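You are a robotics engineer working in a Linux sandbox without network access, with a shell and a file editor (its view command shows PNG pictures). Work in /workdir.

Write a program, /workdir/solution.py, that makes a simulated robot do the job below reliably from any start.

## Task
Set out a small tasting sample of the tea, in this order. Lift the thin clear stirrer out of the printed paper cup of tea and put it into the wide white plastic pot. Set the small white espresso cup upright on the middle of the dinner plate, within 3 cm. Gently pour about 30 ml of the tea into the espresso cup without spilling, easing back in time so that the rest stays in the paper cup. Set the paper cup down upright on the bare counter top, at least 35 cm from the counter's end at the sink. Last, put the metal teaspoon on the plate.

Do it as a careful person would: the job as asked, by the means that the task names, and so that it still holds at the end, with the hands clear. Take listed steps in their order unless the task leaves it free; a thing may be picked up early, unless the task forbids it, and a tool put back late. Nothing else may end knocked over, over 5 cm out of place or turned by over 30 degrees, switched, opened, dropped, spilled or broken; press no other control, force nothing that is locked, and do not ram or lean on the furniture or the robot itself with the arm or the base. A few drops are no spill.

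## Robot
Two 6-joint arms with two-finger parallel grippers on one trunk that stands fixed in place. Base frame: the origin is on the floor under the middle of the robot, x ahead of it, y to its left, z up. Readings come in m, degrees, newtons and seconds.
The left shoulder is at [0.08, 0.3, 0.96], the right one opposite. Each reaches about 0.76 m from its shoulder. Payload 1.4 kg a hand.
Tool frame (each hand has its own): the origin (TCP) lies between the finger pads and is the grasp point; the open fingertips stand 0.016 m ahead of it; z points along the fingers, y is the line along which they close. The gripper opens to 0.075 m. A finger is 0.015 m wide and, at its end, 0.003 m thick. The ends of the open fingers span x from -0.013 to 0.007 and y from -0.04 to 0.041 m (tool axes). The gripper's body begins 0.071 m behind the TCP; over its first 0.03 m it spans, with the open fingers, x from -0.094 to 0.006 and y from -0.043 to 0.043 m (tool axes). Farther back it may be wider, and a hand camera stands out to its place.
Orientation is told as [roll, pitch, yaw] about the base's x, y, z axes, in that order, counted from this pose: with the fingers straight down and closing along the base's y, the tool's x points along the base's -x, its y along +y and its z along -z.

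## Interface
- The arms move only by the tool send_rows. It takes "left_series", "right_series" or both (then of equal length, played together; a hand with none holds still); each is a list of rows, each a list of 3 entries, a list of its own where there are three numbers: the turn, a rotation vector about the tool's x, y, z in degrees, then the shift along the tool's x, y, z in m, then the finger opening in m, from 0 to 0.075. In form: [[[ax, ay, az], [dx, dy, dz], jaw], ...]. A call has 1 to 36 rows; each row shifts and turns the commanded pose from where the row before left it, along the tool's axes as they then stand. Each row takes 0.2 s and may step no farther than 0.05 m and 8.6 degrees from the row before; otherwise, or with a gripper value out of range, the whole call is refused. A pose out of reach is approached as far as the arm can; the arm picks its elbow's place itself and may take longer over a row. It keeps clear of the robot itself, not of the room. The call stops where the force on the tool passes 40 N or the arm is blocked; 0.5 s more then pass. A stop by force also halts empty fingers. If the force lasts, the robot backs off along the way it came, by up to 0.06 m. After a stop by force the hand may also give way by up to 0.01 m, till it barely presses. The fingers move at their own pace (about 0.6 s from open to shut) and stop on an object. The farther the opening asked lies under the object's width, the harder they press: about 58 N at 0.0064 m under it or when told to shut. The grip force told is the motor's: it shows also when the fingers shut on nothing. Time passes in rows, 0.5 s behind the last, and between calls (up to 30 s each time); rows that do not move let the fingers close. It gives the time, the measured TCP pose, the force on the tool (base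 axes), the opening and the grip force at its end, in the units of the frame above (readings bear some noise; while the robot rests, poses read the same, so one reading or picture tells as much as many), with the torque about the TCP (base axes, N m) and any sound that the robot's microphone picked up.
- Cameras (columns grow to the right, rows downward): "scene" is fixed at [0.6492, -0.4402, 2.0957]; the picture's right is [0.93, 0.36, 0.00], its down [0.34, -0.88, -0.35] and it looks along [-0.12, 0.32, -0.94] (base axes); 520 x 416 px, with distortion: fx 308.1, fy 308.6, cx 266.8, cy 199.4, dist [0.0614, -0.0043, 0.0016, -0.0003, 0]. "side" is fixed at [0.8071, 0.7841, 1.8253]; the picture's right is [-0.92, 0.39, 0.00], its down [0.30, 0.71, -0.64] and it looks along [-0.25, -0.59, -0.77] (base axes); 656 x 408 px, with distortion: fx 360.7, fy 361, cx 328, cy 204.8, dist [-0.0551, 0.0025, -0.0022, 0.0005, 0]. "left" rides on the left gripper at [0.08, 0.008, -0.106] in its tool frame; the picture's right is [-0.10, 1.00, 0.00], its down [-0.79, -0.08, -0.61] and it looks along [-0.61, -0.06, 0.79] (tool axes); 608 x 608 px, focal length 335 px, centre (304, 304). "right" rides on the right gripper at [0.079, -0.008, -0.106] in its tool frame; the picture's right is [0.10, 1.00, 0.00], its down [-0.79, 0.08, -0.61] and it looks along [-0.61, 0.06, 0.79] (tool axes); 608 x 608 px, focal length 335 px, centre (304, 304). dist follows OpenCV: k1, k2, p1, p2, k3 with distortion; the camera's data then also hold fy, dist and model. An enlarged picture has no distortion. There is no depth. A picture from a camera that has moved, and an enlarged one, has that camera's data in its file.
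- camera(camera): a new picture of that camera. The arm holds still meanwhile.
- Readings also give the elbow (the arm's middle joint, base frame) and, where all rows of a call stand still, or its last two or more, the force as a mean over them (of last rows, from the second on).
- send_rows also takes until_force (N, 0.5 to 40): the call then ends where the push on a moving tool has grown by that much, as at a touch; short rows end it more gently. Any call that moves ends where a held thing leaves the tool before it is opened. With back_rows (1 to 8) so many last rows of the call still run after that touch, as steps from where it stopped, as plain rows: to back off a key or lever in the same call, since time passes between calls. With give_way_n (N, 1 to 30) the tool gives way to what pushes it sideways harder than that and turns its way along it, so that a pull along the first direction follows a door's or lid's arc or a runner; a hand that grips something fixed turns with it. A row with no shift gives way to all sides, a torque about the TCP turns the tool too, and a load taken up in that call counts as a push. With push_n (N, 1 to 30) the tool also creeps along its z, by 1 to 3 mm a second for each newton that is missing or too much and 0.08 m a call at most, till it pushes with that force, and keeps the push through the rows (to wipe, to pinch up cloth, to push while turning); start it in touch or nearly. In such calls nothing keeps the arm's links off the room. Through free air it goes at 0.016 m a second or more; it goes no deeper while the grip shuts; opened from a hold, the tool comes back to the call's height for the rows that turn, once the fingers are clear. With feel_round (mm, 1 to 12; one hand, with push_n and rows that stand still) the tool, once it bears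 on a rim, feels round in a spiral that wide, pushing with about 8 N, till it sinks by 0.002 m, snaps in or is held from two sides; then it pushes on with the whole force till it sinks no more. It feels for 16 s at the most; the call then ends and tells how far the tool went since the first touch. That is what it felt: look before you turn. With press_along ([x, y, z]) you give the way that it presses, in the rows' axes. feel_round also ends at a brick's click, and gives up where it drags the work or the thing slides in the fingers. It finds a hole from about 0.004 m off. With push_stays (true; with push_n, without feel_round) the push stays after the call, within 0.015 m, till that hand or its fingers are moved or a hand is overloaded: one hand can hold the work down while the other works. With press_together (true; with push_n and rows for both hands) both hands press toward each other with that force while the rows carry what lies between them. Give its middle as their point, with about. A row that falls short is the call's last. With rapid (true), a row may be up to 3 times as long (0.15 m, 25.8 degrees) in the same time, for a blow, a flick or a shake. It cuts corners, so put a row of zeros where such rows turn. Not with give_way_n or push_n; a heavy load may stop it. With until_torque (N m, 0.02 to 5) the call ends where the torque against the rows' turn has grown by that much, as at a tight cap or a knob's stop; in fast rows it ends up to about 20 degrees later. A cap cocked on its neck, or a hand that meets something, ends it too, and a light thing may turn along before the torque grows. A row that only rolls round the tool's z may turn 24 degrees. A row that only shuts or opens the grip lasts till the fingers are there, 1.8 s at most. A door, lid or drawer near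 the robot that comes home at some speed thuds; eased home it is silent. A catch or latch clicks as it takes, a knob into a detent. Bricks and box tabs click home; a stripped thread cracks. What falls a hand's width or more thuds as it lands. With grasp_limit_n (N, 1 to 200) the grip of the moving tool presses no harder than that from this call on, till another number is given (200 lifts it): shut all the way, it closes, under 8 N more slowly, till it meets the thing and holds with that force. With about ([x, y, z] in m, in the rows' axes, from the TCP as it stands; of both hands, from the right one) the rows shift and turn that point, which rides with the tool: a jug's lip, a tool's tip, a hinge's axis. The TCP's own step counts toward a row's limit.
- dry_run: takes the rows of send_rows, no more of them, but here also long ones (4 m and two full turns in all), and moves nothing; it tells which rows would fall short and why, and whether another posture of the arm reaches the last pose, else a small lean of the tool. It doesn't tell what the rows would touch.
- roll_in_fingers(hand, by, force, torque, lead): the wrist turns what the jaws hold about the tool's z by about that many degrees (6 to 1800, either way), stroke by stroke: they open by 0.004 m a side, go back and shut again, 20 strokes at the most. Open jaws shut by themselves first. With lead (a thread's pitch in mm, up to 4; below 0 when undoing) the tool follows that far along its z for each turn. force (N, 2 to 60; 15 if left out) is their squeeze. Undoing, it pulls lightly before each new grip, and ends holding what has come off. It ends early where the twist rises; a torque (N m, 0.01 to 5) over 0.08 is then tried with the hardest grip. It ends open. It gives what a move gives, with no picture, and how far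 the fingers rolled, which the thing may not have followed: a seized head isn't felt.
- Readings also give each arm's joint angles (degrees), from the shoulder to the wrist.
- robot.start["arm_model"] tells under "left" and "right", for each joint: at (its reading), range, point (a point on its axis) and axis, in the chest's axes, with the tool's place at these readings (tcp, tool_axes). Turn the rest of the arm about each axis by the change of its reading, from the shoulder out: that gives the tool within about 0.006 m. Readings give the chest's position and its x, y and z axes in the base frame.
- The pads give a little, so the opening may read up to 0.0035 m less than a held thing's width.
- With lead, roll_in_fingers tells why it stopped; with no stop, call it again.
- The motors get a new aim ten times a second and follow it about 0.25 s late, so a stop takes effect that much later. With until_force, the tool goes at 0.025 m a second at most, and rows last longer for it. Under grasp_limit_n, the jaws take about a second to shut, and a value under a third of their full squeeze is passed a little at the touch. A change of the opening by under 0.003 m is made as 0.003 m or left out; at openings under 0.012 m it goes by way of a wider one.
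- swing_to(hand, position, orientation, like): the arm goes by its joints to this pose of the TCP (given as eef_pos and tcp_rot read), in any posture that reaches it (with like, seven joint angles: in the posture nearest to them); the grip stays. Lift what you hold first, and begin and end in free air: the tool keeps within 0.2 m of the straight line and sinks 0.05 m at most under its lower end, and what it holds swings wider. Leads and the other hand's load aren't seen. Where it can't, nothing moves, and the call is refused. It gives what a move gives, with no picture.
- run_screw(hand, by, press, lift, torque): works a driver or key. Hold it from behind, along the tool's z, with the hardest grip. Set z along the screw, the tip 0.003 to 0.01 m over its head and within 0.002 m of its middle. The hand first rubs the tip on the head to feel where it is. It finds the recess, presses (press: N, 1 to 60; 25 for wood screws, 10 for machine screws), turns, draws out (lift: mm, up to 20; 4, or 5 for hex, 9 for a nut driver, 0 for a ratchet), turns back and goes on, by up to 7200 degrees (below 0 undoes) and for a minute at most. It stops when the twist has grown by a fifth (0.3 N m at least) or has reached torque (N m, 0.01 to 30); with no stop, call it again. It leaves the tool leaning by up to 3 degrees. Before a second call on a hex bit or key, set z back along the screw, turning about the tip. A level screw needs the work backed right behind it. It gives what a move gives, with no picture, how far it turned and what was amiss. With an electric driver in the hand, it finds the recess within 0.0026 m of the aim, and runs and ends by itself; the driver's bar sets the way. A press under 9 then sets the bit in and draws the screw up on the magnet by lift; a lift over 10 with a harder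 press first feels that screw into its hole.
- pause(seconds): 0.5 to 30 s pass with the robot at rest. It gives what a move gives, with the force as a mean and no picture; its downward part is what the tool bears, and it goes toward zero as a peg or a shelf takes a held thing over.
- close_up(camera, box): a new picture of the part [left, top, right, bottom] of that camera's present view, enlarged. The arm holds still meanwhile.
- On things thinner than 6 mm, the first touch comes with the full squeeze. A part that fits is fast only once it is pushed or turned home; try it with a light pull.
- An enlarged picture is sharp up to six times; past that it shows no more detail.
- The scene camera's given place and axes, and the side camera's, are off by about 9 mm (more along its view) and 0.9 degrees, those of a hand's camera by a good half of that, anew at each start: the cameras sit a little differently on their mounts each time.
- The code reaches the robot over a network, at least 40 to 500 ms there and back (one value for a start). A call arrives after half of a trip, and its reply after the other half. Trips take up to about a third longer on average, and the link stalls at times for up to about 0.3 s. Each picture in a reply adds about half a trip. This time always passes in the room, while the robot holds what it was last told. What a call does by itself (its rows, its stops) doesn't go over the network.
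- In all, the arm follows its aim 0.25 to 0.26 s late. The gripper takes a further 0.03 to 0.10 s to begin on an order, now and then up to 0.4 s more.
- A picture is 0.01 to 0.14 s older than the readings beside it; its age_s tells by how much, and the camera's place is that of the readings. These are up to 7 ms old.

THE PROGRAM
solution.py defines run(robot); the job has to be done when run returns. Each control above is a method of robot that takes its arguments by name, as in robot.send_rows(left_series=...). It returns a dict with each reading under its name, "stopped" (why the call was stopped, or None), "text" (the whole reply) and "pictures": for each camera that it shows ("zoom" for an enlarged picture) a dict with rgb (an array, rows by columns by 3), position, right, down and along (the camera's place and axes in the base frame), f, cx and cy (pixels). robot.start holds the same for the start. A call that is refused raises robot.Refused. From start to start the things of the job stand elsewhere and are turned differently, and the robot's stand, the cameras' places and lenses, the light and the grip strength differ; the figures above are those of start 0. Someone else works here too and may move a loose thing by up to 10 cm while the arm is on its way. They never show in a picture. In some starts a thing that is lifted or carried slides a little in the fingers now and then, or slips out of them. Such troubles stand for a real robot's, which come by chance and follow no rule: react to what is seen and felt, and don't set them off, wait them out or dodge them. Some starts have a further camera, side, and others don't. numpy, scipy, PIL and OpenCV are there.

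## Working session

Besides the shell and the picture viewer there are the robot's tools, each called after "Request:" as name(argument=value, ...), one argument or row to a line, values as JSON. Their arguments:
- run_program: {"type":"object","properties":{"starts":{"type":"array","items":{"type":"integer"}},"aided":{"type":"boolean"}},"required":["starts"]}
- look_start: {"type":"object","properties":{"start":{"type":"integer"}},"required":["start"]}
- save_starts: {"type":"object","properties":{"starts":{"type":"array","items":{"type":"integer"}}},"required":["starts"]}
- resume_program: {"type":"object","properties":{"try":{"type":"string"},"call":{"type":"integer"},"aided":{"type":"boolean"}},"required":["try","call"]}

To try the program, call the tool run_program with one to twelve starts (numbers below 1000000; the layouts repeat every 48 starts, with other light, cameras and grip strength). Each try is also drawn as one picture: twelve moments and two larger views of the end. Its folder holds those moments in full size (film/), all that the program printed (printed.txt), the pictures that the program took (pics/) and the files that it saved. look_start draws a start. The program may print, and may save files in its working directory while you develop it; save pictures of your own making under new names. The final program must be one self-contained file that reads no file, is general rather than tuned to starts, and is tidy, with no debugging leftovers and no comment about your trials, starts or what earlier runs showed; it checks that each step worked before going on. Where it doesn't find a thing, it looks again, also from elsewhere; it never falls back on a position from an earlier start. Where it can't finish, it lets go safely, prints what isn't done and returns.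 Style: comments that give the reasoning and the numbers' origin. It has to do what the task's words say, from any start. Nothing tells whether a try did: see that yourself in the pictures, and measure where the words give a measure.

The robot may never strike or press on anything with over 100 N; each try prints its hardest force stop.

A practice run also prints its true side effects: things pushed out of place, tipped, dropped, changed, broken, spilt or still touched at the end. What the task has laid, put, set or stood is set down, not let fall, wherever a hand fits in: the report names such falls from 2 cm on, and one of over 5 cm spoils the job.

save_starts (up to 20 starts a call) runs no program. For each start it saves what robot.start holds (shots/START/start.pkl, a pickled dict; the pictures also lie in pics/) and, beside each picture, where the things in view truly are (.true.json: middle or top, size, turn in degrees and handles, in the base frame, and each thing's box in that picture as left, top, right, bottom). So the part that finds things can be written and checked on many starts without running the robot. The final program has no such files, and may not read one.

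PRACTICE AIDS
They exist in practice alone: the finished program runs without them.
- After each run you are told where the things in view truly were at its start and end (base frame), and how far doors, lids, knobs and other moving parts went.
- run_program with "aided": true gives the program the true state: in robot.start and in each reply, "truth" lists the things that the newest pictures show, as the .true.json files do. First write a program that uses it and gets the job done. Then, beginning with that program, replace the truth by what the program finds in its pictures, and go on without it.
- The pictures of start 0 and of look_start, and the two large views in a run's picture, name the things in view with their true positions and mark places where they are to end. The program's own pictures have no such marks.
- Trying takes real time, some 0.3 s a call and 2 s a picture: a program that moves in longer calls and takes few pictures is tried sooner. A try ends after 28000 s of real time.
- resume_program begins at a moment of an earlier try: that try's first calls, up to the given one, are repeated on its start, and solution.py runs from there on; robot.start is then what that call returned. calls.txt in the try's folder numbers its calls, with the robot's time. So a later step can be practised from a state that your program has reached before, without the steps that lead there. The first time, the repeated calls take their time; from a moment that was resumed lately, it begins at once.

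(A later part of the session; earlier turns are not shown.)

```bash
cd /workdir; cat src/b_things.py; cat src/z_debug.py; cat runs/050_start349/pics/114_right.json
```

```text
# ---------------------------------------------------------------------------- the things
# The shapes are taken from enlarged pictures of the things and are good to 1 mm.
# A thing's own frame has its origin under its middle, z up; `pose` is where it is believed to be.

FINGERTIP = np.array([0.007, 0.0, 0.016])   # the corner that is lowest when the fingers slant down
NEARBY = np.stack(combinations(*[np.arange(-15, 16) * 0.001] * 2, [0]), 1)   # the shifts that a close look tries


class Thing:
    name = ""
    radius = 0.0      # of the circle that it fills on the counter
    turns = (0.0,)    # the turns about z that a search has to try
    hull = None       # points whose convex hull encloses it

    # The likeness that will do, and that ends a search. Clutter can mimic nearly half of a thing's edges.
    likely, sure = 0.52, 0.6

    opening, parting = 0.075, 0.075   # between the fingers on the way in, and on the way out
    shut, squeeze = 0.0, 20           # the opening asked and the newtons allowed in the grip
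    give = 0.0                        # the share by which each newton of grip narrows it
    widths = (-1, 1)                  # what such a grip can read; anything, if it is too thin to be felt
    approach = (0.0, 0.0)             # how far back and up from the grasp the last straight move begins
    glide = 0.0                       # how far back it hovers before it is set down, which saves reach

    def __init__(self, pose=None, vessel=None):
        self.pose = pose
        self.vessel = vessel           # what it stands in, if anything
        self.seen = pose is not None   # whether the last look found it,
        self.view = None               # and in which close-up

    @property
    def place(self):
        return self.pose[:3, 3]

    def outline(self, eye):
        """Its edges in its own frame, as seen from `eye` in that frame."""
        raise NotImplementedError

    def edges(self, eye, pose=None):
        """Its edges in the room, as seen from `eye`."""
        pose = self.pose if pose is None else pose
        return placed(self.outline(pose[:3, :3].T @ (eye - pose[:3, 3])), pose)

    def sign(self):
        """Outlines that show from every side and all have to be there, for searching the counter."""
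        return [self.outline(UP)]

    def examine(self, view, guess):
        """Its likeness near the guess in a close-up, which is the share of its edges found, and its pose there."""
        match = edge_match(view, edge_field(view, 1.0), self.edges(view.eye, guess), NEARBY)
        near = shifted(guess, NEARBY[match.argmax()])
        points, along = self.edges(view.eye, near)
        x, found, *_ = fit(view, lambda x: (points + [*x, 0], along), [0, 0], [0.005, 0.005], (3, 2, 2))
        return found.mean(), shifted(near, [*x, 0])

    def grasps(self):
        """Tool poses that can take it, its pose in the tool's frame after each, and a cost for each."""
        raise NotImplementedError

    def landings(self, grip):
        """The grips to reckon with when it is set down from this one, and a cost for each."""
        return grip[None], 0.0

    def posts(self):
        """Upright cylinders (x, y, radius, top) that enclose it where it stands."""
        return [(x, y, 0.006, z) for x, y, z in carry(self.pose, self.hull)]


class Vessel(Thing):
    """A round vessel. `profile` lists (radius, height) from its foot to its rim, `hollow` the same inside it."""
    profile = hollow = None
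    wall = 0.0   # the rim's thickness

    def __init__(self):
        super().__init__()
        self.radius, self.height = self.profile[-1]
        self.floor = self.hollow[0, 1]
        self.hull = np.vstack([circle(np.interp(z, self.profile[:, 1], self.profile[:, 0]), z, 16)[0]
                               for z in np.linspace(0, self.height, 9)])

    def inside(self, height):
        return np.interp(height, self.hollow[:, 1], self.hollow[:, 0])

    def holds(self, level, tilt=0.0):
        """Millilitres under a level surface that meets the wall's low side at this height."""
        z, step = np.linspace(self.floor, level, 400, retstep=True)
        r = self.inside(z)
        # Each slice is wet beyond a chord, whose distance from the axis shrinks toward the floor.
        chord = np.clip((self.inside(level) - (level - z) / np.tan(np.radians(tilt) + 1e-9)) / r, -1, 1)
        return 1e6 * step * (r * r * (np.arccos(chord) - chord * np.sqrt(1 - chord ** 2))).sum()

    def tilt_that_leaves(self, millilitres):
        tilts = np.arange(85.0, 0, -1)
        return np.interp(millilitres, [self.holds(self.height, t) for t in tilts], tilts)

    def outline(self, eye):
        steps = np.diff(self.profile, axis=0)
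        normals = np.vstack([[0, -1], unit(np.c_[steps[:, 1], -steps[:, 0]]), [0, 1]])
        parts = []
        for k, (r, z) in enumerate(self.profile):
            points, along = circle(r, z, int(r / 0.0005))   # a point every 3 mm
            out = np.cross(along, UP)
            below, above = (((n[0] * out + n[1] * UP) * (eye - points)).sum(1) > 0 for n in normals[k:k + 2])
            if k == len(steps):
                # On the near side the rim shows against the inside, so its inner edge is the clear one.
                points = points - self.wall * out * (below & above)[:, None]
                shows = below | above
            else:
                shows = below != above
                parts += self.flanks(eye, k, normals[k + 1])
            parts.append((points[shows], along[shows]))
        return join(parts)

    def flanks(self, eye, k, normal):
        """The two lines along which the view grazes the wall between rings k and k + 1."""
        (r0, z0), (r1, z1) = self.profile[k:k + 2]
        cos = (normal[0] * r0 - normal[1] * (eye[2] - z0)) / (normal[0] * np.hypot(*eye[:2]) + 1e-9)
        if abs(cos) >= 1:
            return []
        lines = [np.array([r0 * out + z0 * UP, r1 * out + z1 * UP])
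                 for out in heading(bearing(eye) + np.array([1, -1]) * np.degrees(np.arccos(cos)))]
        return [polyline(ends, [int(np.linalg.norm(np.cross(ends[1] - ends[0], unit(eye))) / 0.003) + 1])
                for ends in lines]

    def sign(self):
        return [circle(self.radius, self.height, 72)]

    def shows(self, points, eye):
        """Which points in or over it an eye above sees clear of the rim."""
        over_rim = points[..., 2] - self.place[2] - self.height
        at_rim = points - (eye - points) * (over_rim / (eye - points)[..., 2])[..., None]
        out = np.linalg.norm((at_rim - self.place)[..., :2], axis=-1) - self.radius
        return (out < -self.wall - 0.0015) | ((out > 0.0015) & (over_rim > 0))

    def landings(self, grip):
        """Once it has swung between the pads, it may have to land on an edge of its foot.
        From 12 degrees it drops flat by 5 mm; it would topple at 30."""
        lean = np.arange(-12, 13, 3.0)
        edge = self.profile[0, 0] * np.abs(np.sin(np.radians(lean)))
        return rigid(about(1, lean) @ grip[:3, :3], grip[:3, 3] - edge[:, None] * grip[:3, 2]), (lean / 5) ** 2

    def posts(self):
        return [(*self.place[:2], self.radius, self.place[2] + self.height)]


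class Pot(Vessel):
    name, wall = "plastic pot", 0.0025
    profile = np.array([(0.036, 0), (0.0452, 0.0615)])
    hollow = np.array([(0.0339, 0.003), (0.0427, 0.0615)])


class PaperCup(Vessel):
    name, wall, give = "paper cup", 0.0008, 0.0097
    profile = np.array([(0.0234, 0), (0.0348, 0.0884)])
    hollow = np.array([(0.0216, 0.003), (0.0326, 0.0884)])
    # It is 64.5 mm wide at the pads and yields 1.6 N a millimetre, so 56 mm asks for about 12 N,
    # twice what keeps it from slipping.
    shut, widths, approach = 0.056, (0.045, 0.068), (0.065, 0.01)

    def grasps(self):
        """From the side, with the fingers flat enough to leave the front of the rim free to pour.
        The flatter grasp is higher up, for the camera under the hand. Its x then points ahead."""
        azimuth, pitch = combinations(np.arange(0, 360, 7.5), [25, 30])
        own = rigid(pointing(0.0, pitch), [-0.006, 0, 0] + np.interp(pitch, [25, 30], [0.057, 0.052])[:, None] * UP)
        return rigid(about(2, azimuth), self.place) @ own, np.linalg.inv(own), 0.3 * (pitch < 30)


class EspressoCup(Vessel):
    """Its handle, 7 mm thick, lies along its own x and reaches 51 mm from the axis."""
    name, wall = "espresso cup", 0.0034
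    profile = np.array([(0.0176, 0), (0.0278, 0.0204), (0.0308, 0.0556)])
    hollow = np.array([(0.0152, 0.0075), (0.0238, 0.0193), (0.027, 0.0556)])
    handle = polyline(np.array([[0.033, 0, 0.0455], [0.042, 0, 0.0465], [0.0475, 0, 0.039],
                                [0.0455, 0, 0.027], [0.037, 0, 0.02]]), [6, 5, 4, 3])
    widths, approach, glide = (0.052, 0.064), (0.045, 0.035), 0.015

    def grasps(self):
        """Round its body, with the handle between the fingers or well ahead of their tips."""
        azimuth, pitch = combinations(np.r_[-48:49:6, 156:205:6], [28, 32, 37, 43, 50])
        height = np.interp(pitch, [28, 37], [0.048, 0.04])
        own = rigid(pointing(azimuth, pitch), height[:, None] * UP - 0.004 * heading(azimuth))
        near_finger = np.where(azimuth < 90, azimuth / 48, (azimuth - 180) / 24)
        return self.pose @ own, np.linalg.inv(own), 0.3 * near_finger ** 4 + 0.1 * ((pitch - 38) / 10) ** 2

    def posts(self):
        return super().posts() + [(*(self.place + out * self.pose[:3, 0])[:2], 0.005, self.place[2] + 0.05)
                                  for out in (0.036, 0.046)]


class Plate(Thing):
    name, radius, height = "dinner plate", 0.12, 0.024
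    floor = 0.005   # height of its flat middle
    hull = circle(radius, 0.02, 24)[0]

    def outline(self, eye):
        """Its edge and both sides of the blue line."""
        return join([circle(0.1197, 0.0201, 120), circle(0.1113, 0.0195, 70), circle(0.1073, 0.0191, 70)])

    def surface(self, points, radius=0.0):
        """How high it stands within `radius` of these points: flat out to 72 mm, then a raised border."""
        out = np.linalg.norm((points - self.place)[..., :2], axis=-1)
        out = np.clip(self.radius, out - radius, out + radius)
        return COUNTER + np.interp(out, [0.072, 0.088, 0.12, 0.125], [self.floor, 0.017, 0.023, 0])

    def posts(self):
        return []


class Flat(Thing):
    """A thin thing that lies along its own x."""
    radius = 0.02
    opening, parting, approach, glide = 0.034, 0.022, (0.01, 0.04), 0.01
    pinches = {}                    # the places along it where it may be taken, each with a cost
    skews = (-30, -15, 0, 15, 30)   # by how much the fingers may come askew

    def grasps(self):
        """From either end, with the fingertips down on the counter. Fingers that come askew turn it
        into line as they shut, so its grip is the same as without."""
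        end, along, askew, pitch = combinations([0, 180], list(self.pinches), self.skews, [40, 45, 52, 60, 70, 80])
        pinch, axes = along[:, None] * [1, 0, 0], pointing(end, pitch)
        own = rigid(axes, -axes @ FINGERTIP - 0.003 * heading(end))
        return (self.pose @ rigid(about(2, askew), pinch) @ own, np.linalg.inv(shifted(own, pinch)),
                0.1 * ((pitch - 60) / 20) ** 2 + 0.6 * (askew / 30) ** 2 + [self.pinches[x] for x in along])


class Spoon(Flat):
    """140 mm long with its bowl toward its own x; the handle arches up to the neck."""
    name, turns, widths = "teaspoon", np.arange(0, 360, 6.0), (0.001, 0.012)
    side = np.array([[-0.07, 0.002, 0.003], [-0.066, 0.0045, 0.003], [-0.045, 0.0045, 0.002],
                     [-0.02, 0.0037, 0.007], [0.0, 0.003, 0.011], [0.022, 0.0023, 0.013]])
    bowl = heading(np.arange(-160, 161, 20.0)) @ [[0.0225, 0, -0.002], [0, 0.0145, 0], [0, 0, 0]] + [0.0475, 0, 0.0095]
    hull = np.vstack([side, side * [1, -1, 1], bowl[::2], [[0.0475, 0, 0.0]]])
    pinches = {-0.004: 0.0, -0.02: 0.3}   # near its balance
    likely, sure = 0.38, 0.5              # it mirrors the counter, so stretches of its edge fade

    def sign(self):
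        return [join([polyline(self.side * [1, y, 1], [1, 10, 12, 10, 10]) for y in (1, -1)]),
                polyline(self.bowl, [3] * 16)]

    def outline(self, eye):
        return join(self.sign())

    def examine(self, view, guess):
        """Straight edges abound, so handle and bowl are judged apart and both have to agree.
        On the plate's border it lies rolled."""
        parts, field, tries = self.sign(), edge_field(view, 1.0), []
        rolls = [0, -16, 16, -32, 32] if guess[2, 3] > COUNTER else [0]
        for angle, roll in zip(*combinations(np.arange(-8, 9, 2), rolls)):
            turned = guess @ rigid(about(2, angle) @ about(0, roll))
            match = np.prod([np.maximum(edge_match(view, field, placed(part, turned), NEARBY), 0) for part in parts], 0)
            tries.append((np.sqrt(match.max()), shifted(turned, NEARBY[match.argmax()])))
        likeness, near = max(tries, key=lambda t: t[0])

        def pose_at(x):
            return rigid(about(2, x[2]) @ near[:3, :3], near[:3, 3] + [x[0], x[1], 0])

        best = fit(view, lambda x: placed(join(parts), pose_at(x)), np.zeros(3), [0.003, 0.003, 2], (3, 2, 2))
        pose = pose_at(best.x)
        return likeness, rigid(about(2, bearing(pose[:3, 0])), pose[:3, 3])


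class Stirrer(Thing):
    """A strip 115 x 6 x 2 mm. Its origin is its foot, its z runs along it, its y lies level."""
    name, length = "stirrer", 0.115
    hull = np.linspace(0, length, 13)[:, None] * UP
    opening, parting, squeeze, approach = 0.07, 0.025, 15, (0.05, 0.03)
    from_feet = np.eye(4)[None]   # its pose as told from each end that may be its foot

    def grasps(self):
        """By its top, over the cup's mouth, about the way that it leans. Fingers that come askew
        meet over its foot and sweep its top along the rim, so that the foot does not shove the cup."""
        askew, pitch = combinations(np.arange(-45, 46, 7.5), [20, 28, 35, 45])
        azimuth, slant = bearing(self.pose[:3, 2]) + askew, tilt_of(self.pose)
        sweep = self.length * np.sin(np.radians(slant)) * np.sin(np.radians(askew))
        excess = sweep - np.clip(sweep, -0.022, 0.022)   # the open fingers have to pass it with 13 mm to spare
        held = rigid(about(2, azimuth) @ about(1, slant), self.place - excess[:, None] * heading(azimuth + 90))
        pinch = held[:, :3, 3] + (self.length - 0.003) * held[:, :3, 2] - 0.004 * heading(azimuth)
        tools = rigid(pointing(azimuth, pitch), pinch)
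        return tools, np.linalg.inv(tools) @ held, 0.8 * (askew / 45) ** 2 + 0.2 * ((pitch - 35) / 15) ** 2


class FallenStirrer(Flat):
    """The stirrer as it lies on the counter, if it has slipped out of the fingers."""
    name, squeeze = Stirrer.name, Stirrer.squeeze
    hull = (Stirrer.hull - Stirrer.length / 2 * UP) @ about(1, -90) + 0.001 * UP
    from_feet = rigid(about(1, -90) @ about(2, [0, 180]), Stirrer.length / 2 * UP)
    pinches = {-0.048: 0.0, -0.03: 0.3, 0.03: 0.3, 0.048: 0.0}
    skews, opening = np.arange(-45, 46, 15), 0.04   # it may lie crosswise where the hand can only point outward
    likely = 0.2   # it is faint, and if it stands on its side, only one of its edges fits

    def outline(self, eye):
        return join([polyline(self.hull[[0, -1]] + [0, y, 0], [40]) for y in (0.003, -0.003)])


import pickle, time, traceback
np.set_printoptions(suppress=True, linewidth=200)
_call = Cell.call
LOG = []
LEADS = []
T0 = time.time()
def call(s, name, **kw):
    r = _call(s, name, **kw)
    tag = getattr(s, 'stage', 'start')
    LOG.append((name, {k: v for k, v in kw.items() if 'series' not in k}, {k: v for k, v in r.items() if k != 'text'} if name != 'send_rows' else {'text': r['text']}, {k: v for k, v in s.readings.items() if k not in ('pictures', 'text')}, tag))
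    if name == 'send_rows':
        h = 'right' if 'right_series' in kw else 'left'; a = s.arms[h == 'left']
        out('%d t=%.1f' % (len(LOG) - 1, r['time_s']), h[0], len(kw[h + '_series']), a.pose[:3, 3].round(4), r[h + '_tcp_rot'], 'F', r[h + '_contact_force'], 'w', r[h + '_gripper_width'], r[h + '_gripper_force'],
            *[l for l in r['text'].split('\n') if l and not l.startswith(('left_', 'right_', 'chest', 'time')) and 'joints allow' not in l], r['stopped'] or '')
    return r
LINES = []
def out(*a): LINES.append(' '.join(map(str, a)))
def both(*a): out(*a); _print(*a)
_print = print
print = both
def note(s, kind, arm, view, outline, thing, share, T):
    n = len(LOG) - 1
    if view is not None and outline is not None:
        im = view.rgb[:, :, ::-1].astype(np.uint8).copy(); im[view.clear < .5] //= 2
        for u in view.project(outline[0]): cv2.circle(im, (int(u[0] * 16), int(u[1] * 16)), 12, (0, 255, 0), -1, cv2.LINE_AA, 4)
        cv2.imwrite('dbg_%03d_%s_%s.jpg' % (n, kind, thing.name.split()[0]), im)
    if kind == 'film':
        v = view.moved(arm.pose); out('  %d film' % n, *np.r_[v.eye, v.axes.ravel(), s.espresso.place, tilt_of(arm.pose @ arm.grip)].round(4))
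    elif kind == 'sight':
        out('  %d sight' % n, thing.name, 'ok' if share[0] else 'FAIL', {t.name.split()[0]: round(float(v), 2) for t, v in share[1].items()}, 'z %.1f' % np.linalg.norm(share[2][:6]), 'change', ((T[:3, 3] - arm.pose[:3, 3]) * 1000).round(1), np.degrees(rotvec_of(T[:3, :3] @ arm.pose[:3, :3].T)).round(1), 'off', ((T[:3, 3] - arm.reading()[:3, 3]) * 1000).round())
    elif kind == 'grip': out('  %d grip' % n, thing.name, round(share, 2), (T[:3, 3] * 1000).round(1), np.degrees(rotvec_of(T[:3, :3])).round(1))
    elif kind in ('examine', 'peak'):
        out('  %d' % n, kind, thing.name, round(float(share), 2), T[:3, 3].round(4), bearing(T[:3, 0]).round())
        if kind == 'peak' and thing.name == 'teaspoon': cv2.imwrite('chart_%03d.png' % n, view.rgb[:, :, ::-1].astype(np.uint8))
    elif kind == 'stirrer': out('  %d stirrer in' % n, thing.name, round(float(share), 2), 'lean', bearing(T[:3, 2]).round(), tilt_of(T).round())
    elif kind == 'plan':
        if T is not None: out('  plan', thing.name, arm.side, round(share, 2), 'az', bearing(T[:3, 2]).round(), 'pitch', (tilt_of(T) - 90).round())
    elif kind == 'map': dump(s, 'state_%03d.pkl' % len(LOG)); out('  map tea', s.tea and round(s.tea, 1), 'sample', round(s.sample, 1), 'handle', s.espresso.pose is not None and bearing(s.espresso.pose[:3, 0]).round(), 'front/end %.3f %.3f' % (s.front, s.end), 'real %.0f' % (time.time() - T0))
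    else: out('  %d ' % n + kind, np.round(share, 4 if kind == 'level' else 2))
def dump(s, name):
    keep = s.robot, s.steps, s.readings
    s.robot = s.steps = None; s.readings = {k: v for k, v in s.readings.items() if k != 'pictures'}
    labs = [(t.view, t.view.lab, t.view.clear) for t in (s.plate, s.pot, s.cup, s.espresso, s.spoon) if t.view is not None]
    for v, _, c in labs: v.lab, v.clear = None, np.packbits(c > .5, axis=1)
    pickle.dump(s, open(name, 'wb')); s.robot, s.steps, s.readings = keep
    for v, l, c in labs: v.lab, v.clear = l, c
import sys, types
if __name__ != 'solution':
    _m = sys.modules['solution'] = types.ModuleType('solution')
    for _n, _c in list(globals().items()):
        if isinstance(_c, type) and _c.__module__ == __name__: _c.__module__ = 'solution'; setattr(_m, _n, _c)
class Unp(pickle.Unpickler):
    def find_class(s, m, n): return globals()[n] if n in globals() and not m.startswith(('numpy', 'builtins', 'collections')) else super().find_class(m, n)
def restore(robot, name):
    import types
    old = Unp(open(name, 'rb')).load(); old.robot = robot
    for v in {id(t.view): t.view for t in (old.plate, old.pot, old.cup, old.espresso, old.spoon) if t.view is not None}.values():
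        v.clear = np.unpackbits(v.clear, axis=1)[:, :v.rgb.shape[1]].astype(np.float32)
        v.lab = cv2.GaussianBlur(cv2.cvtColor(v.rgb.astype(np.float32) / 255, cv2.COLOR_RGB2Lab), (0, 0), 0.8)
    d = dict(old.__dict__); init = Cell.__init__; Cell.__init__ = lambda *a: None
    Job.__init__(old, robot); Cell.__init__ = init; d.pop('steps'); old.__dict__.update(d)
    return old
Cell.call, Cell.note = call, note
_run = run
def run(robot):
    try: _run(robot)
    except Exception: both(traceback.format_exc())
    finally:
        open('trace.txt', 'w').write('\n'.join(LINES) + '\n')
        for e in LOG:
            for p in e[2].get('pictures', {}).values(): p['rgb'] = cv2.imencode('.png', p['rgb'])[1]
        pickle.dump(LOG, open('log.pkl', 'wb')); pickle.dump(LEADS, open('leads.pkl', 'wb'))
{"position": [0.594, -0.3263, 0.9272], "right": [-0.6235, 0.7714, -0.127], "down": [-0.1913, 0.0069, 0.9815], "along": [0.758, 0.6364, 0.1433], "f": 335.3, "cx": 304.0, "cy": 304.0, "age_s": 0.091}
```

Request:
save_starts(
  starts=[349],
)

```text
shots/349: start.pkl, pics/000_scene.true.json, pics/000_right.true.json, pics/000_left.true.json, pics/000_side.true.json
```

```bash
cd /workdir; cat src/e_plan.py; cat src/d_survey.py
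```

```text
# ---------------------------------------------------------------------------- the map and the planner

class Cell:
    """The robot, the map of the counter, and ways through it."""

    def __init__(self, robot):
        self.robot, self.readings = robot, robot.start
        self.misreading = Misreading()
        self.arms = [Arm(self, "right"), Arm(self, "left")]
        self.overhead = Overhead(self)
        self.plate, self.pot, self.cup, self.espresso = Plate(), Pot(), PaperCup(), EspressoCup()
        self.spoon, self.stirrer = Spoon(), Stirrer()
        self.front, self.end = 0.0, -9.0   # the counter's edges, once seen
        self.bare = None                   # rows of x, y and the radius of bare counter there

    def call(self, control, **arguments):
        reply = getattr(self.robot, control)(**arguments)
        if "left_eef_pos" in reply:
            self.readings = reply
        return reply

    def holder(self, thing):
        return next((arm for arm in self.arms if arm.load is thing), None)

    def nearest_arm(self, thing):
        return min(self.arms, key=lambda arm: np.linalg.norm(arm.root - thing.place))

    def standing(self):
        things = self.plate, self.pot, self.cup, self.espresso, self.spoon, self.stirrer
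        return [t for t in things if t.pose is not None and not self.holder(t)]

    def landmarks(self):
        return [t for t in self.standing() if t.seen and t not in (self.spoon, self.stirrer)]

    # -- weighing poses

    def in_the_way(self, arm):
        """The other arm's balls, if it has a load; an empty one is parked."""
        return [ball for other in self.arms if other is not arm and other.load is not None
                for ball in other.balls(other.pose, other.jaw, other.grip)]

    def gap(self, arm, balls, skip=None):
        """The least distance of each set of this arm's balls from the counter and what stands or is held over it."""
        x, y, z, r = np.moveaxis(balls, -1, 0)
        # Past the counter's end come the sink's rim, 5 cm higher, and farther on a pan 15 cm high.
        sink = np.interp(self.end - y, [0.02, 0.05, 0.13, 0.17], [0, 0.06, 0.06, 0.17])
        floor = COUNTER + sink * (x + r > self.front)
        if self.plate.pose is not None:
            floor = np.maximum(floor, self.plate.surface(balls[..., :3], 0.7 * r))
        gaps = z - r - floor + 0.012 * ((r > 0.0015) & (r < 0.005))   # the fingertips may touch down
        posts = [post for t in self.standing() if t is not skip for post in t.posts()]
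        posts += [(*ball[:2], ball[3] + 0.03, ball[2] + ball[3] + 0.03) for ball in self.in_the_way(arm)]
        for px, py, radius, top in posts:
            beside = np.maximum(np.hypot(x - px, y - py) - radius, 0)
            gaps = np.minimum(gaps, np.hypot(beside, np.maximum(z - top, 0)) - r)
        return gaps.min(-1)

    def strain(self, arm, tools, opening, skip=None, grips=None, load=None):
        """A cost for each row of tool poses (... x k x 4 x 4): infinite where one is out of reach or
        collides, about 1 where it only just works, near 0 with 25 mm or degrees to spare."""
        joints, slack = arm.solve(tools)
        cost, reached = np.full(slack.shape[:-1], np.inf), slack.min(-1) > 1
        if reached.any():
            grips = None if grips is None else np.broadcast_to(grips, tools.shape)[reached]
            gap = self.gap(arm, arm.balls(tools[reached], opening, grips, load), skip).min(-1)
            bent = ((joints[reached][..., 4:] - [90, 0]) / 140) ** 2   # a straight wrist errs least
            # Within 5 mm of full stretch, the elbow's friction reads as a force of 25 N and more.
            spare = slack[reached].min(-1)
            cost[reached] = (np.exp(-spare / 12) + 3 * np.exp(-spare / 2.5) + bent.sum(-1).max(-1)
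                             + np.where(gap > 0, np.exp(-gap / 0.006), np.inf))
        return cost

    def access(self, arm, thing, tools, opening, rise, glide=0.0):
        """The cost of coming and going at these grasps with open fingers, and of lifting from them."""
        back, up = thing.approach
        ways = [backed(tools, share * back, share * up) for share in (0, 0.5, 1)] + [backed(tools, glide, rise)]
        return self.strain(arm, np.stack(ways, -3), opening, thing)

    def placing(self, thing, poses, costs, rise):
        """A function that weighs setting the thing down at each of the poses, for an arm and its grips."""
        def weigh(arm, grips):
            tools = poses[:, None] @ np.linalg.inv(grips)
            return costs[:, None] + self.access(arm, thing, tools, thing.parting, rise, thing.glide)

        return weigh

    def best_grasp(self, thing, weigh, rise):
        """The cost, arm, tool pose and grip that best suit both taking the thing and what `weigh` has to follow."""
        tools, grips, costs = thing.grasps()
        best = np.inf, None, None, None
        for arm in self.arms:
            cost = costs + self.access(arm, thing, tools, thing.opening, rise)
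            able = np.isfinite(cost)
            if able.any():
                distinct, which = np.unique(grips[able].round(6), axis=0, return_inverse=True)
                cost[able] += weigh(arm, distinct).min(0)[which.ravel()]
                k = cost.argmin()
                best = min(best, (cost[k], arm, tools[k], grips[k]), key=lambda plan: plan[0])
        return best

    def bare_spots(self, room):
        """Places with this much bare counter around them that are clear of the things as they now stand."""
        spots = self.bare[self.bare[:, 2] > room]
        for thing in self.standing():
            reach = 0.07 if thing is self.spoon else thing.radius
            spots = spots[np.linalg.norm(spots[:, :2] - thing.place[:2], axis=1) > reach + room]
        spots = spots[spots[:, 0] < self.plate.place[0]]   # farther back the tall clutter begins
        return np.c_[spots[:, :2], np.full(len(spots), COUNTER)], 0.5 * np.exp((room - spots[:, 2]) / 0.015)

    def stopovers(self, thing, weigh, rise):
        """Poses on the counter, each with the cost of taking the thing anew there and finishing."""
        spots, crowded = self.bare_spots(0.075 if thing is self.spoon else 0.055)
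        near = np.argsort(np.linalg.norm(spots - (thing.place + self.plate.place) / 2, axis=1))[:150:3]
        k, angle = combinations(near, np.arange(0, 360, 15))
        poses, (_, grips, costs) = rigid(about(2, angle), spots[k.astype(int)]), thing.grasps()
        onward = np.full(len(poses), np.inf)
        for arm in self.arms:
            finish = costs + weigh(arm, grips).min(0)
            good = [g for g in np.argsort(finish)[:6] if np.isfinite(finish[g])]
            if good:
                taking = self.placing(thing, poses, crowded[k.astype(int)], rise)(arm, grips[good])
                onward = np.minimum(onward, (taking + finish[good]).min(1))
        return poses[np.isfinite(onward)], onward[np.isfinite(onward)]

    # -- travelling

    def travel(self, arm, goal):
        """Takes the lowest way to the goal that keeps 25 mm from everything, as far as its ends allow."""
        start, ways = arm.pose, []
        for lift, pull in zip(*combinations([0, 0.025, 0.05, 0.09, 0.14, 0.2, 0.28], [0, 0.06, 0.12])):
            top = min(start[2, 3], goal[2, 3]) + lift
            a, b = (shifted(p, max(top - p[2, 3], 0) * UP - pull * (top > p[2, 3]) * heading(arm.azimuth_of(p[:3, 3])))
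                    for p in (start, goal))
            for across in (arm.around, arm.by_joints):
                path = np.concatenate([straight(start, a, 5)[:-1], across(a, b, 24), straight(b, goal, 5)[1:]])
                joints, slack = arm.solve(path)
                if slack.min() < min(2, slack[0], slack[-1]) - 0.01 or np.abs(np.diff(joints, axis=0)).max() > 30:
                    continue
                if isinstance(arm.load, Vessel) and tilt_of(path @ arm.grip).max() > tilt_of(start @ arm.grip) + 12:
                    continue
                gap = self.gap(arm, arm.balls(path, arm.jaw, arm.grip))
                allowed = [gap[k] + 0.25 * shift_between(path, path[k]) for k in (0, -1)]
                ways.append(((gap - np.minimum(np.minimum(*allowed), 0.025)).min(), path))
            if ways and max(way[0] for way in ways) > -0.004:
                break
        spare, path = max(ways, key=lambda way: min(way[0], -0.004), default=(-1, None))
        if spare < -0.018:
            raise Trouble(f"no clear way for the {arm.side} arm")
        arm.go(path, *((0.12, 25) if isinstance(arm.load, Vessel) else (0.2, 38)))

    def vantage(self, arm, tool, back, up):
        """A pose with room around it, as nearly as can be this far back and up from the tool pose."""
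        less, more = combinations([0, 0.02, 0.04, 0.07, 0.1], [-0.03, -0.015, 0, 0.02, 0.04, 0.07])
        poses = backed(tool, (back - less)[:, None], (up + more)[:, None])
        cost = self.strain(arm, poses[:, None], arm.jaw, grips=arm.grip) + 4 * np.hypot(less, more)
        return poses[cost.argmin()]

    def rest(self, arm):
        """Raises an empty hand over the things and swings it out to its side, off the counter."""
        parked = arm.facing(-70.0 * arm.sign, 0.33, COUNTER + 0.23, 65)
        if shift_between(arm.pose, parked) > 0.05:
            if arm.pose[2, 3] < COUNTER + 0.13:
                arm.slide(self.vantage(arm, arm.pose, 0.01, COUNTER + 0.15 - arm.pose[2, 3]), 0.15)
            arm.jaw = OPEN
            self.travel(arm, parked)

    def step_aside(self, arm, thing):
        """Takes a loaded hand out of the lines in which the scene camera and the other hand see the thing.
        It stays over the counter, in case its load should slip."""
        swing, inward = combinations(np.arange(-50, 51, 5.0), np.arange(-0.04, 0.33, 0.02))
        table = rigid(about(2, swing), arm.root) @ rigid(place=-arm.root)
        poses = table @ shifted(arm.pose, 0.01 * UP - inward[:, None] * heading(arm.azimuth_of(arm.pose[:3, 3])))
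        other = next(other for other in self.arms if other is not arm)
        sights = [self.overhead.lens.eye - thing.place] + [other.root + UP - thing.place] * (arm.load is self.cup)
        balls = arm.balls(poses, arm.jaw, arm.grip)
        clear = np.min([np.linalg.norm(np.cross(balls[..., :3] - thing.place, unit(sight)), axis=-1) - balls[..., 3]
                        for sight in sights], axis=(0, 2))
        cost = (self.strain(arm, poses[:, None], arm.jaw, grips=arm.grip) + (poses[:, 0, 3] < self.front + 0.05)
                + 60 * np.maximum(thing.radius + 0.03 - clear, 0) + 2 * shift_between(poses, arm.pose))
        self.travel(arm, poses[cost.argmin()])

    # -- finding things

    def may_stand(self, thing, place):
        """Whether a place is on the plate or the counter's free front, and not taken by another vessel."""
        if thing is self.plate or not self.plate.seen:
            return True
        distance = {t: np.linalg.norm((place - t.place)[:2]) / t.radius for t in self.landmarks() if t is not thing}
        # The print on the boxes at the back and on the packs to the left can look like a spoon.
        depth, length = (0.37, 0.72) if thing is self.spoon else (0.6, np.inf)
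        on_counter = 0.01 < place[0] - self.front < depth and 0.01 < place[1] - self.end < length
        return (distance.pop(self.plate) < 1 or on_counter) and min(distance.values(), default=1) >= 1

    def confirm(self, thing, guesses, least, close_up):
        """Whether the thing shows that much likeness at one of the guesses; if so, the map takes over the best."""
        best = least, None, None
        for guess in guesses:
            if thing is self.plate and self.overhead.correction is None:
                self.overhead.gauge(thing, guess)
            if thing is not self.plate and self.plate.seen:
                guess = rigid(guess[:3, :3], [*guess[:2, 3], self.plate.surface(guess[:3, 3])])
            picture = close_up(guess[:3, 3] + 0.03 * UP, 2 * thing.radius + 0.06)
            look = *thing.examine(picture, guess), picture
            self.note("examine", None, picture, thing.edges(picture.eye, look[1]), thing, *look[:2])  # DEBUG
            best = max(best, look, key=lambda b: b[0])
            if best[0] > thing.sure:
                break
        if best[1] is None:
            return False
        _, thing.pose, thing.view = best
        if thing is self.espresso:
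            thing.pose = rigid(about(2, handle_bearing(thing.view, thing)), thing.place)
        return True

    def found_in(self, chart, thing, close_up):
        """Whether one of the chart's four likeliest places for the thing, or its last, stands up to a close look."""
        guesses = [(score, pose) for score, pose in peaks(chart, thing, 15) if self.may_stand(thing, pose[:3, 3])]
        for score, guess in guesses[:4]: self.note("peak", None, chart, None, thing, score, guess)  # DEBUG
        guesses = [pose for score, pose in guesses[:4] if score > 0.25] + [thing.pose] * (thing.pose is not None)
        return self.confirm(thing, guesses, thing.likely, close_up)

    def search(self, thing):
        """Looks for the thing all over the counter with the scene camera: in a plain picture, then in enlargements."""
        def found_in(chart):
            return self.found_in(chart, thing, self.overhead.close_up)

        if thing is not self.spoon and found_in(self.overhead.chart()):   # the spoon is too thin for that chart
            return True
        if thing is self.plate or not self.plate.seen:
            return found_in(self.overhead.fine_chart((0.25, -0.8), (0.95, 0.6), 0.002))
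        low, high = (self.front - 0.05, self.end - 0.05), (self.plate.place[0] + 0.15, self.end + 0.55)
        farther = (low[0], high[1] - 0.15), (high[0], high[1] + 0.35)
        return any(found_in(self.overhead.fine_chart(*part)) for part in ((low, high), farther))

    def search_by_hand(self, thing):
        """Looks for it through the hands, from lookouts that show about 20 cm of the counter each.
        Known things are masked, for from aslant the plate's border mimics the spoon."""
        known = [carry(t.pose, t.hull) for t in self.landmarks() if t is not self.plate or thing is self.spoon]
        for along, depth in [(along, depth) for along in (0.12, 0.33, 0.54) for depth in (0.05, 0.19, 0.33)]:
            middle = np.array([self.front + depth, self.end + along, COUNTER])
            arm = self.peer_at(middle, 0.32)
            if arm is None:
                continue
            view = arm.picture()
            arm.sight(view)
            view = arm.past_fingers(view)
            chart = Chart([view.without(*known)], middle - 0.25, middle + 0.25, 0.0011)
            found = arm.calibrated and self.found_in(chart, thing, partial(arm.close_up, view))
            self.rest(arm)
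            if found:
                return True
        return False

    def locate(self, things, thorough=True):
        """Brings the map up to date on these things: first where they were, and failing that anywhere."""
< truncated lines 258-284 >
...urn cost.min(), arm, tools[cost.argmin()]

    def peer_at(self, place, lowest):
        """Brings an empty hand to a lookout on the place, at least so high over the counter; that arm, or None."""
        lookouts = [self.lookout(arm, place, lowest) for arm in self.arms if arm.load is None]
        cost, arm, tool = min(lookouts, key=lambda lookout: lookout[0])
        if np.isinf(cost):
            return None
        self.note("lookout", arm, None, None, None, (cost, *tool[:3, 3], np.degrees(np.arcsin(unit(carry(tool, CAMERA[None])[0] - place)[2])), arm.solve(tool)[0][5]), None)  # DEBUG
        self.travel(arm, tool)
        return arm

    def look_into(self, vessel):
        """A close-up of the vessel from aslant, through an empty hand, and the vessel as it lies in it; or None."""
        mouth = vessel.place + (vessel.height - 0.02) * UP
        arm = self.peer_at(mouth, 0.2)
        if arm is None:
            return None
        view, seen, share = arm.picture(), copy.copy(vessel), 0
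        if arm.sight(view).fits:
            seen.view = arm.close_up(arm.past_fingers(view), mouth)
            share, seen.pose = vessel.examine(seen.view, vessel.pose)
            self.note("examine", None, seen.view, seen.edges(seen.view.eye), vessel, share, seen.pose)  # DEBUG
        self.rest(arm)
        return seen if share > vessel.likely else None

    def calibrate(self, arm):
        """The arm's first look: from high up, at all the things. Its readings may be 6 degrees off, the map 3 cm."""
        if arm.calibrated:
            return
        middle = np.mean([t.place for t in self.landmarks()], axis=0)
        for aside, pitch in ((0, 48), (15, 40), (-15, 56)):
            arm.jaw = OPEN
            self.travel(arm, arm.facing(arm.azimuth_of(middle) + aside, 0.36, COUNTER + 0.25, pitch))
            with suppress(Trouble):
                if arm.sight(arm.picture()).fits:
                    return
        raise Trouble(f"the {arm.side} hand's camera does not find the things")


# ---------------------------------------------------------------------------- the survey

def correlate(image, stencil):
    return cv2.filter2D(image, -1, stencil, borderType=cv2.BORDER_CONSTANT)


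def peaks(chart, thing, count):
    """The poses at which the thing's sign best fits a view from straight above."""
    field, parts = edge_field(chart, 1.0), thing.sign()
    level = COUNTER + parts[0][0][:, 2].mean()
    best, best_turn = np.full(field.shape[:2], -1.0), np.zeros(field.shape[:2])
    for angle in thing.turns:
        below_eye, score = rigid(about(2, angle), [*chart.eye[:2], COUNTER]), 1.0
        for part in parts:
            px, normal = pixel_normals(chart, placed(part, below_eye))
            px = (px - chart.centre).round().astype(int)
            half = np.abs(px).max()
            stencil = np.zeros((2 * half + 1, 2 * half + 1, 2), np.float32)
            np.add.at(stencil, (px[:, 1] + half, px[:, 0] + half), doubled(normal) / len(px))
            match = sum(correlate(field[..., k], stencil[..., k]) for k in (0, 1))
            score = score * np.maximum(match, 0) ** (1 / len(parts))
        best_turn[score > best] = angle
        best = np.maximum(best, score)
    found = []
    for _ in range(count):
        row, column = np.unravel_index(best.argmax(), best.shape)
        x, y, _ = chart.on_level(np.array([column, row]), level)
        found.append((best[row, column], rigid(about(2, best_turn[row, column]), [x, y, COUNTER])))
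        cv2.circle(best, (int(column), int(row)), int(0.03 * chart.focal[0] / (chart.eye[2] - level)), -1.0, -1)
    return found


class Chart(View):
    """Pictures from one eye, merged into a view straight down on a rectangle of the counter.
    `ground` holds the point of the counter for each of its pixels, which are `pixel` wide."""

    def __init__(self, views, low, high, pixel):
        x, y = np.meshgrid(np.arange(high[0], low[0], -pixel), np.arange(high[1], low[1], -pixel), indexing="ij")
        self.ground, self.pixel = np.dstack([x, y, np.full_like(x, COUNTER)]), pixel
        eye, colour, weight = views[0].eye, 0, 1e-9
        for view in views:
            px = view.project(self.ground)
            # Each picture fades out toward its border, so that no seam passes for an edge.
            fade = np.clip(np.minimum(px, view.size - 1 - px).min(-1), 0, 30) * (sample(view.clear, px) + 1e-6)
            colour, weight = colour + sample(view.rgb, px) * fade[..., None], weight + fade
        super().__init__({"rgb": (colour / weight[..., None]).astype(np.float32), "position": eye,
                          "right": [0, -1, 0], "down": [-1, 0, 0], "along": -UP, "f": (eye[2] - COUNTER) / pixel,
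                          "cx": (high[1] - eye[1]) / pixel + 0.5, "cy": (high[0] - eye[0]) / pixel + 0.5})
        self.clear = cv2.erode((weight > 0.5).astype(np.float32), np.ones((7, 7)))


def counter_edges(chart, plate):
    """The x of the counter's front edge and the y of its end at the sink."""
    xs, ys = chart.ground[:, 0, 0], chart.ground[0, :, 1]
    # The end is the first dark gap to the right of the plate; a median along it passes over the things.
    rows = np.abs(xs - plate.place[0] + 0.08) < 0.2
    light = np.ma.median(np.ma.array(chart.lab[rows, :, 0], mask=chart.clear[rows] < 1), axis=0).filled(0)
    beside = ys < plate.place[1] - plate.radius - 0.01
    dark = beside & (light < 0.62 * np.median(light[beside][:40]))
    end = ys[dark.argmax() if dark.any() else -1]
    # The front is the first long straight edge between the plate and the robot.
    columns = (ys > end + 0.03) & (ys < end + 0.75)
    crosswise = -edge_field(chart, 1.2)[:, columns, 0]
    crosswise = cv2.dilate(crosswise, np.ones((3, 1))).sum(1) / (chart.clear[:, columns].sum(1) + 20)
    line = (xs < plate.place[0] - plate.radius - 0.01) & (crosswise > 0.45)
    return xs[line.argmax() if line.any() else -1], end


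def steel(chart, front, end):
    """Which points of the chart lie on the counter and have its grey hue."""
    x, y = chart.ground[..., 0], chart.ground[..., 1]
    on_top = (x > front) & (y > end) & (chart.clear > 0)
    grey = np.median(chart.lab[on_top & (x < front + 0.3) & (y < end + 0.7)], axis=0)
    return on_top & (np.linalg.norm(cv2.GaussianBlur(chart.lab - grey, (0, 0), 1.2)[..., 1:], axis=-1) < 10)


def bare_room(chart, front, end):
    """For each point of the chart, the radius of plain counter around it."""
    lab = cv2.GaussianBlur(chart.lab, (0, 0), 1.2)
    slope = np.sqrt(sum((cv2.Sobel(lab, -1, dx, 1 - dx, scale=1 / 8) ** 2).sum(2) for dx in (0, 1)))
    # Stains and glare change by under 2 Lab units a pixel, the edges of things by more.
    plain = steel(chart, front, end) & (slope < 2)
    room = cv2.distanceTransform(np.pad(plain, 1).astype(np.uint8), cv2.DIST_L2, 5)[1:-1, 1:-1] * chart.pixel
    # Plain patches on other things are cut off from the largest one, which is the counter.
    _, patch = cv2.connectedComponents((room > 0.01).astype(np.uint8))
    return room * (patch == np.bincount(patch[patch > 0], minlength=2).argmax())


def tea_level(view, vessel):
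    """Height of the tea's edge on the inner wall, or None if the vessel shows no tea."""
    levels = np.arange(vessel.floor + 0.001, vessel.height - 0.008, 0.0002)[:, None, None]
    out = heading(np.arange(0, 360, 3.0))
    edge = vessel.place + vessel.inside(levels) * out + levels * UP
    shows = vessel.shows(edge, view.eye) * sample(view.clear, view.project(edge))
    tea, wet, dry, wall = ((sample(view.lab, view.project(edge + side * out)) * shows[..., None]).sum(1)
                           / (shows.sum(1)[:, None] + 10) + 1e-6 for side in (-0.005, -0.0008, 0.0008, 0.002))
    # Shade darkens the wall too, but only tea is redder than it: by 0.25 or more in a / L, shade by 0.04.
    darkening = (dry - wet)[:, 0] * (tea[:, 1] / tea[:, 0] - wall[:, 1] / wall[:, 0] > 0.1)
    return levels[darkening.argmax()].item() if darkening.max() > 4 else None


def leaning_stirrer(view, vessel):
    """The likeliest pose of a stirrer with its foot on the vessel's floor and its shaft on the
    rim, and over how many millimetres the picture bears that out."""
    field, lengths = edge_field(view, 0.8), np.arange(0.012, Stirrer.length + 0.012, 0.003)
    pixel = np.linalg.norm(vessel.place - view.eye) / view.focal[0]

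    def weigh(lean, askew, back):
        foot = vessel.place + 0.006 * UP - (back * (vessel.inside(0.006) - 0.003))[:, None] * heading(lean + askew)
        axis = unit(vessel.place + vessel.height * UP + (vessel.inside(vessel.height) - 0.003) * heading(lean) - foot)
        points = foot[:, None] + lengths[:, None] * axis[:, None]
        px = view.project(points)
        step = (px[:, -1:] - px[:, :1]) / (len(lengths) - 1)
        normal = unit(step[..., ::-1] * [1, -1])
        # It looks 2 to 6 mm wide as it is twisted, and both its edges have to show. Past its top they have to end.
        weight = vessel.shows(points, view.eye) * np.where(lengths < Stirrer.length, 1, -0.5)
        evidence = -np.inf
        for half in np.array([0.0011, 0.0017, 0.0024, 0.0031]) / pixel:
            edges = [(sample(field, px + side * normal) * doubled(normal)).sum(-1) for side in (half, -half)]
            evidence = np.maximum(evidence, ((np.maximum(np.minimum(*edges), 0) - 0.15) * weight).sum(1))
        evidence = evidence * np.linalg.norm(step[:, 0], axis=1) * pixel * 1000
        slant = np.degrees(np.arccos(axis[:, 2]))
        # Mostly it slides right across; that settles what one picture leaves open.
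        return evidence - 2 * (1 - back) - 2 * (askew / 30) ** 2, foot, bearing(axis), slant

    coarse = np.array(combinations(np.arange(0, 360, 1.5), np.arange(-48, 49, 4), [1, 0.6, 0.2, -0.3]))
    likely = coarse[:, np.argsort(-weigh(*coarse)[0])[:40]]
    nudges = np.array(combinations([-0.5, 0, 0.5], [-1.4, 0, 1.4], [-0.13, 0, 0.1]))
    evidence, foot, lean, slant = weigh(*(likely[:, :, None] + nudges[:, None]).reshape(3, -1))
    best = evidence.argmax()
    return rigid(about(2, lean[best]) @ about(1, slant[best]), foot[best]), evidence[best]


def lying_stirrer(chart, front, end):
    """The same for a stirrer on the counter: a strip that is lighter than the grey on both its sides, and that ends."""
    light, pixel = chart.lab[..., 0], chart.pixel
    usable, px = steel(chart, front, end).astype(np.float32), np.dstack(np.indices(light.shape)[::-1])
    half = round((Stirrer.length / 2 + 0.012) / pixel)
    steps, tries = np.arange(-half, half + 1), []
    for angle in np.arange(0, 180, 1.5):
        along = -heading(angle)[1::-1]   # the chart has -y to the right and -x downward
        sides = [px + side / pixel * along[::-1] * [1, -1] for side in (0.006, -0.006)]
        ridge = np.clip((light - np.maximum(*(sample(light, side) for side in sides))) - 1.5, -1, 1)
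        ridge *= usable * np.minimum(*(sample(usable, side) for side in sides))
        stencil = np.zeros((len(steps),) * 2, np.float32)
        columns, rows = (half + np.outer(along, steps)).round().astype(int)
        np.add.at(stencil, (rows, columns), np.where(np.abs(steps) * pixel < Stirrer.length / 2, 1, -0.5))
        evidence = correlate(ridge, stencil)
        tries.append((1000 * pixel * evidence.max(), angle, *chart.ground.reshape(-1, 3)[evidence.argmax()]))
    evidence, angle, *place = max(tries)
    return rigid(about(2, angle), place), evidence


def handle_bearing(view, cup):
    """Which way the espresso cup's handle points."""
    angles = np.arange(0, 360, 2.0)
    handles = band(placed(cup.handle, rigid(about(2, angles), cup.place)), 0.0033, view.eye)
    rim = carry(cup.pose, circle(cup.radius, cup.height, 24)[0])
    return angles[agreement(view, edge_field(view.without(rim, rim=1), 0.8), handles).mean(1).argmax()]


class Overhead:
    """The scene camera. What it shows is the map; each arm finds its own place in that map."""

    def __init__(self, cell):
        self.cell = cell
        self.lens = View(cell.robot.start["pictures"]["scene"])
        self.correction = None   # of its given place, once gauged

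    def prepared(self, picture):
        view = View(picture) if self.correction is None else View(picture).moved(self.correction)
        for arm in self.cell.arms:
            for *middle, radius in arm.balls(arm.pose, arm.jaw, arm.grip):
                size = view.focal[0] * (radius + 0.004) / np.linalg.norm(middle - view.eye)
                cv2.circle(view.clear, view.project(np.array(middle)).round().astype(int).tolist(), int(size), 0, -1)
        return view

    def enlarge(self, middle, zoom):
        reply = self.cell.call("close_up", camera="scene", box=self.lens.box(middle, zoom))
        return self.prepared(reply["pictures"]["zoom"])

    def close_up(self, place, across=0.2):
        """The sharpest picture that shows this much around the place, down to the shapes' own 0.6 mm a pixel."""
        span = self.lens.focal[0] * max(across, 0.0006 * self.lens.size[1]) / np.linalg.norm(place - self.lens.eye)
        return self.enlarge(self.lens.project(place), min(6.0, self.lens.size[1] / span))

    def chart(self):
        """All that the arms can reach, from one plain picture."""
        view = self.prepared(self.cell.call("camera", camera="scene")["pictures"]["scene"])
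        return Chart([view], (0.15, -1.0), (1.0, 0.8), 0.0025)

    def fine_chart(self, low, high, pixel=0.0011):
        """A rectangle of the counter, pieced together from as many enlargements as it takes."""
        ground = np.stack(combinations(*np.linspace(low, high, 25).T, [COUNTER]), 1)
        px = self.lens.project(ground)
        px = px[((px > 0) & (px < self.lens.size)).all(1)]
        zoom = np.clip((self.lens.eye[2] - COUNTER) / self.lens.focal[0] / pixel, 1, 6)
        counts = np.ceil(np.ptp(px, axis=0) / (0.9 * self.lens.size / zoom))
        cell_size = np.ptp(px, axis=0) / counts + 1e-6
        tiles = np.unique((px - px.min(0)) // cell_size, axis=0)
        return Chart([self.enlarge(px.min(0) + (t + 0.5) * cell_size, zoom) for t in tiles], low, high, pixel)

    def gauge(self, plate, guess):
        """The camera's given height is off by up to 3 cm; the size of the plate, if it is at the guess, tells."""
        view = self.close_up(guess[:3, 3], 0.3)
        points, along = plate.edges(view.eye, guess)
        ray = (guess[:3, 3] - view.eye) / (guess[:3, 3] - view.eye)[2]
        moves = np.array([[1, 0, 0], [0, 1, 0], ray])
        tries = np.stack(combinations(*[np.arange(-8, 9) * 0.0015] * 2, np.arange(-5, 6) * 0.01), 1)
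        start = tries[edge_match(view, edge_field(view, 1.2), (points, along), tries @ moves).argmax()]
        x, found, *_ = fit(view, lambda x: (points + x @ moves, along), start, [0.01, 0.01, 0.03], (3, 2, 2))
        if found.mean() > 0.7:
            self.correction = rigid(place=-x[2] * ray)
```

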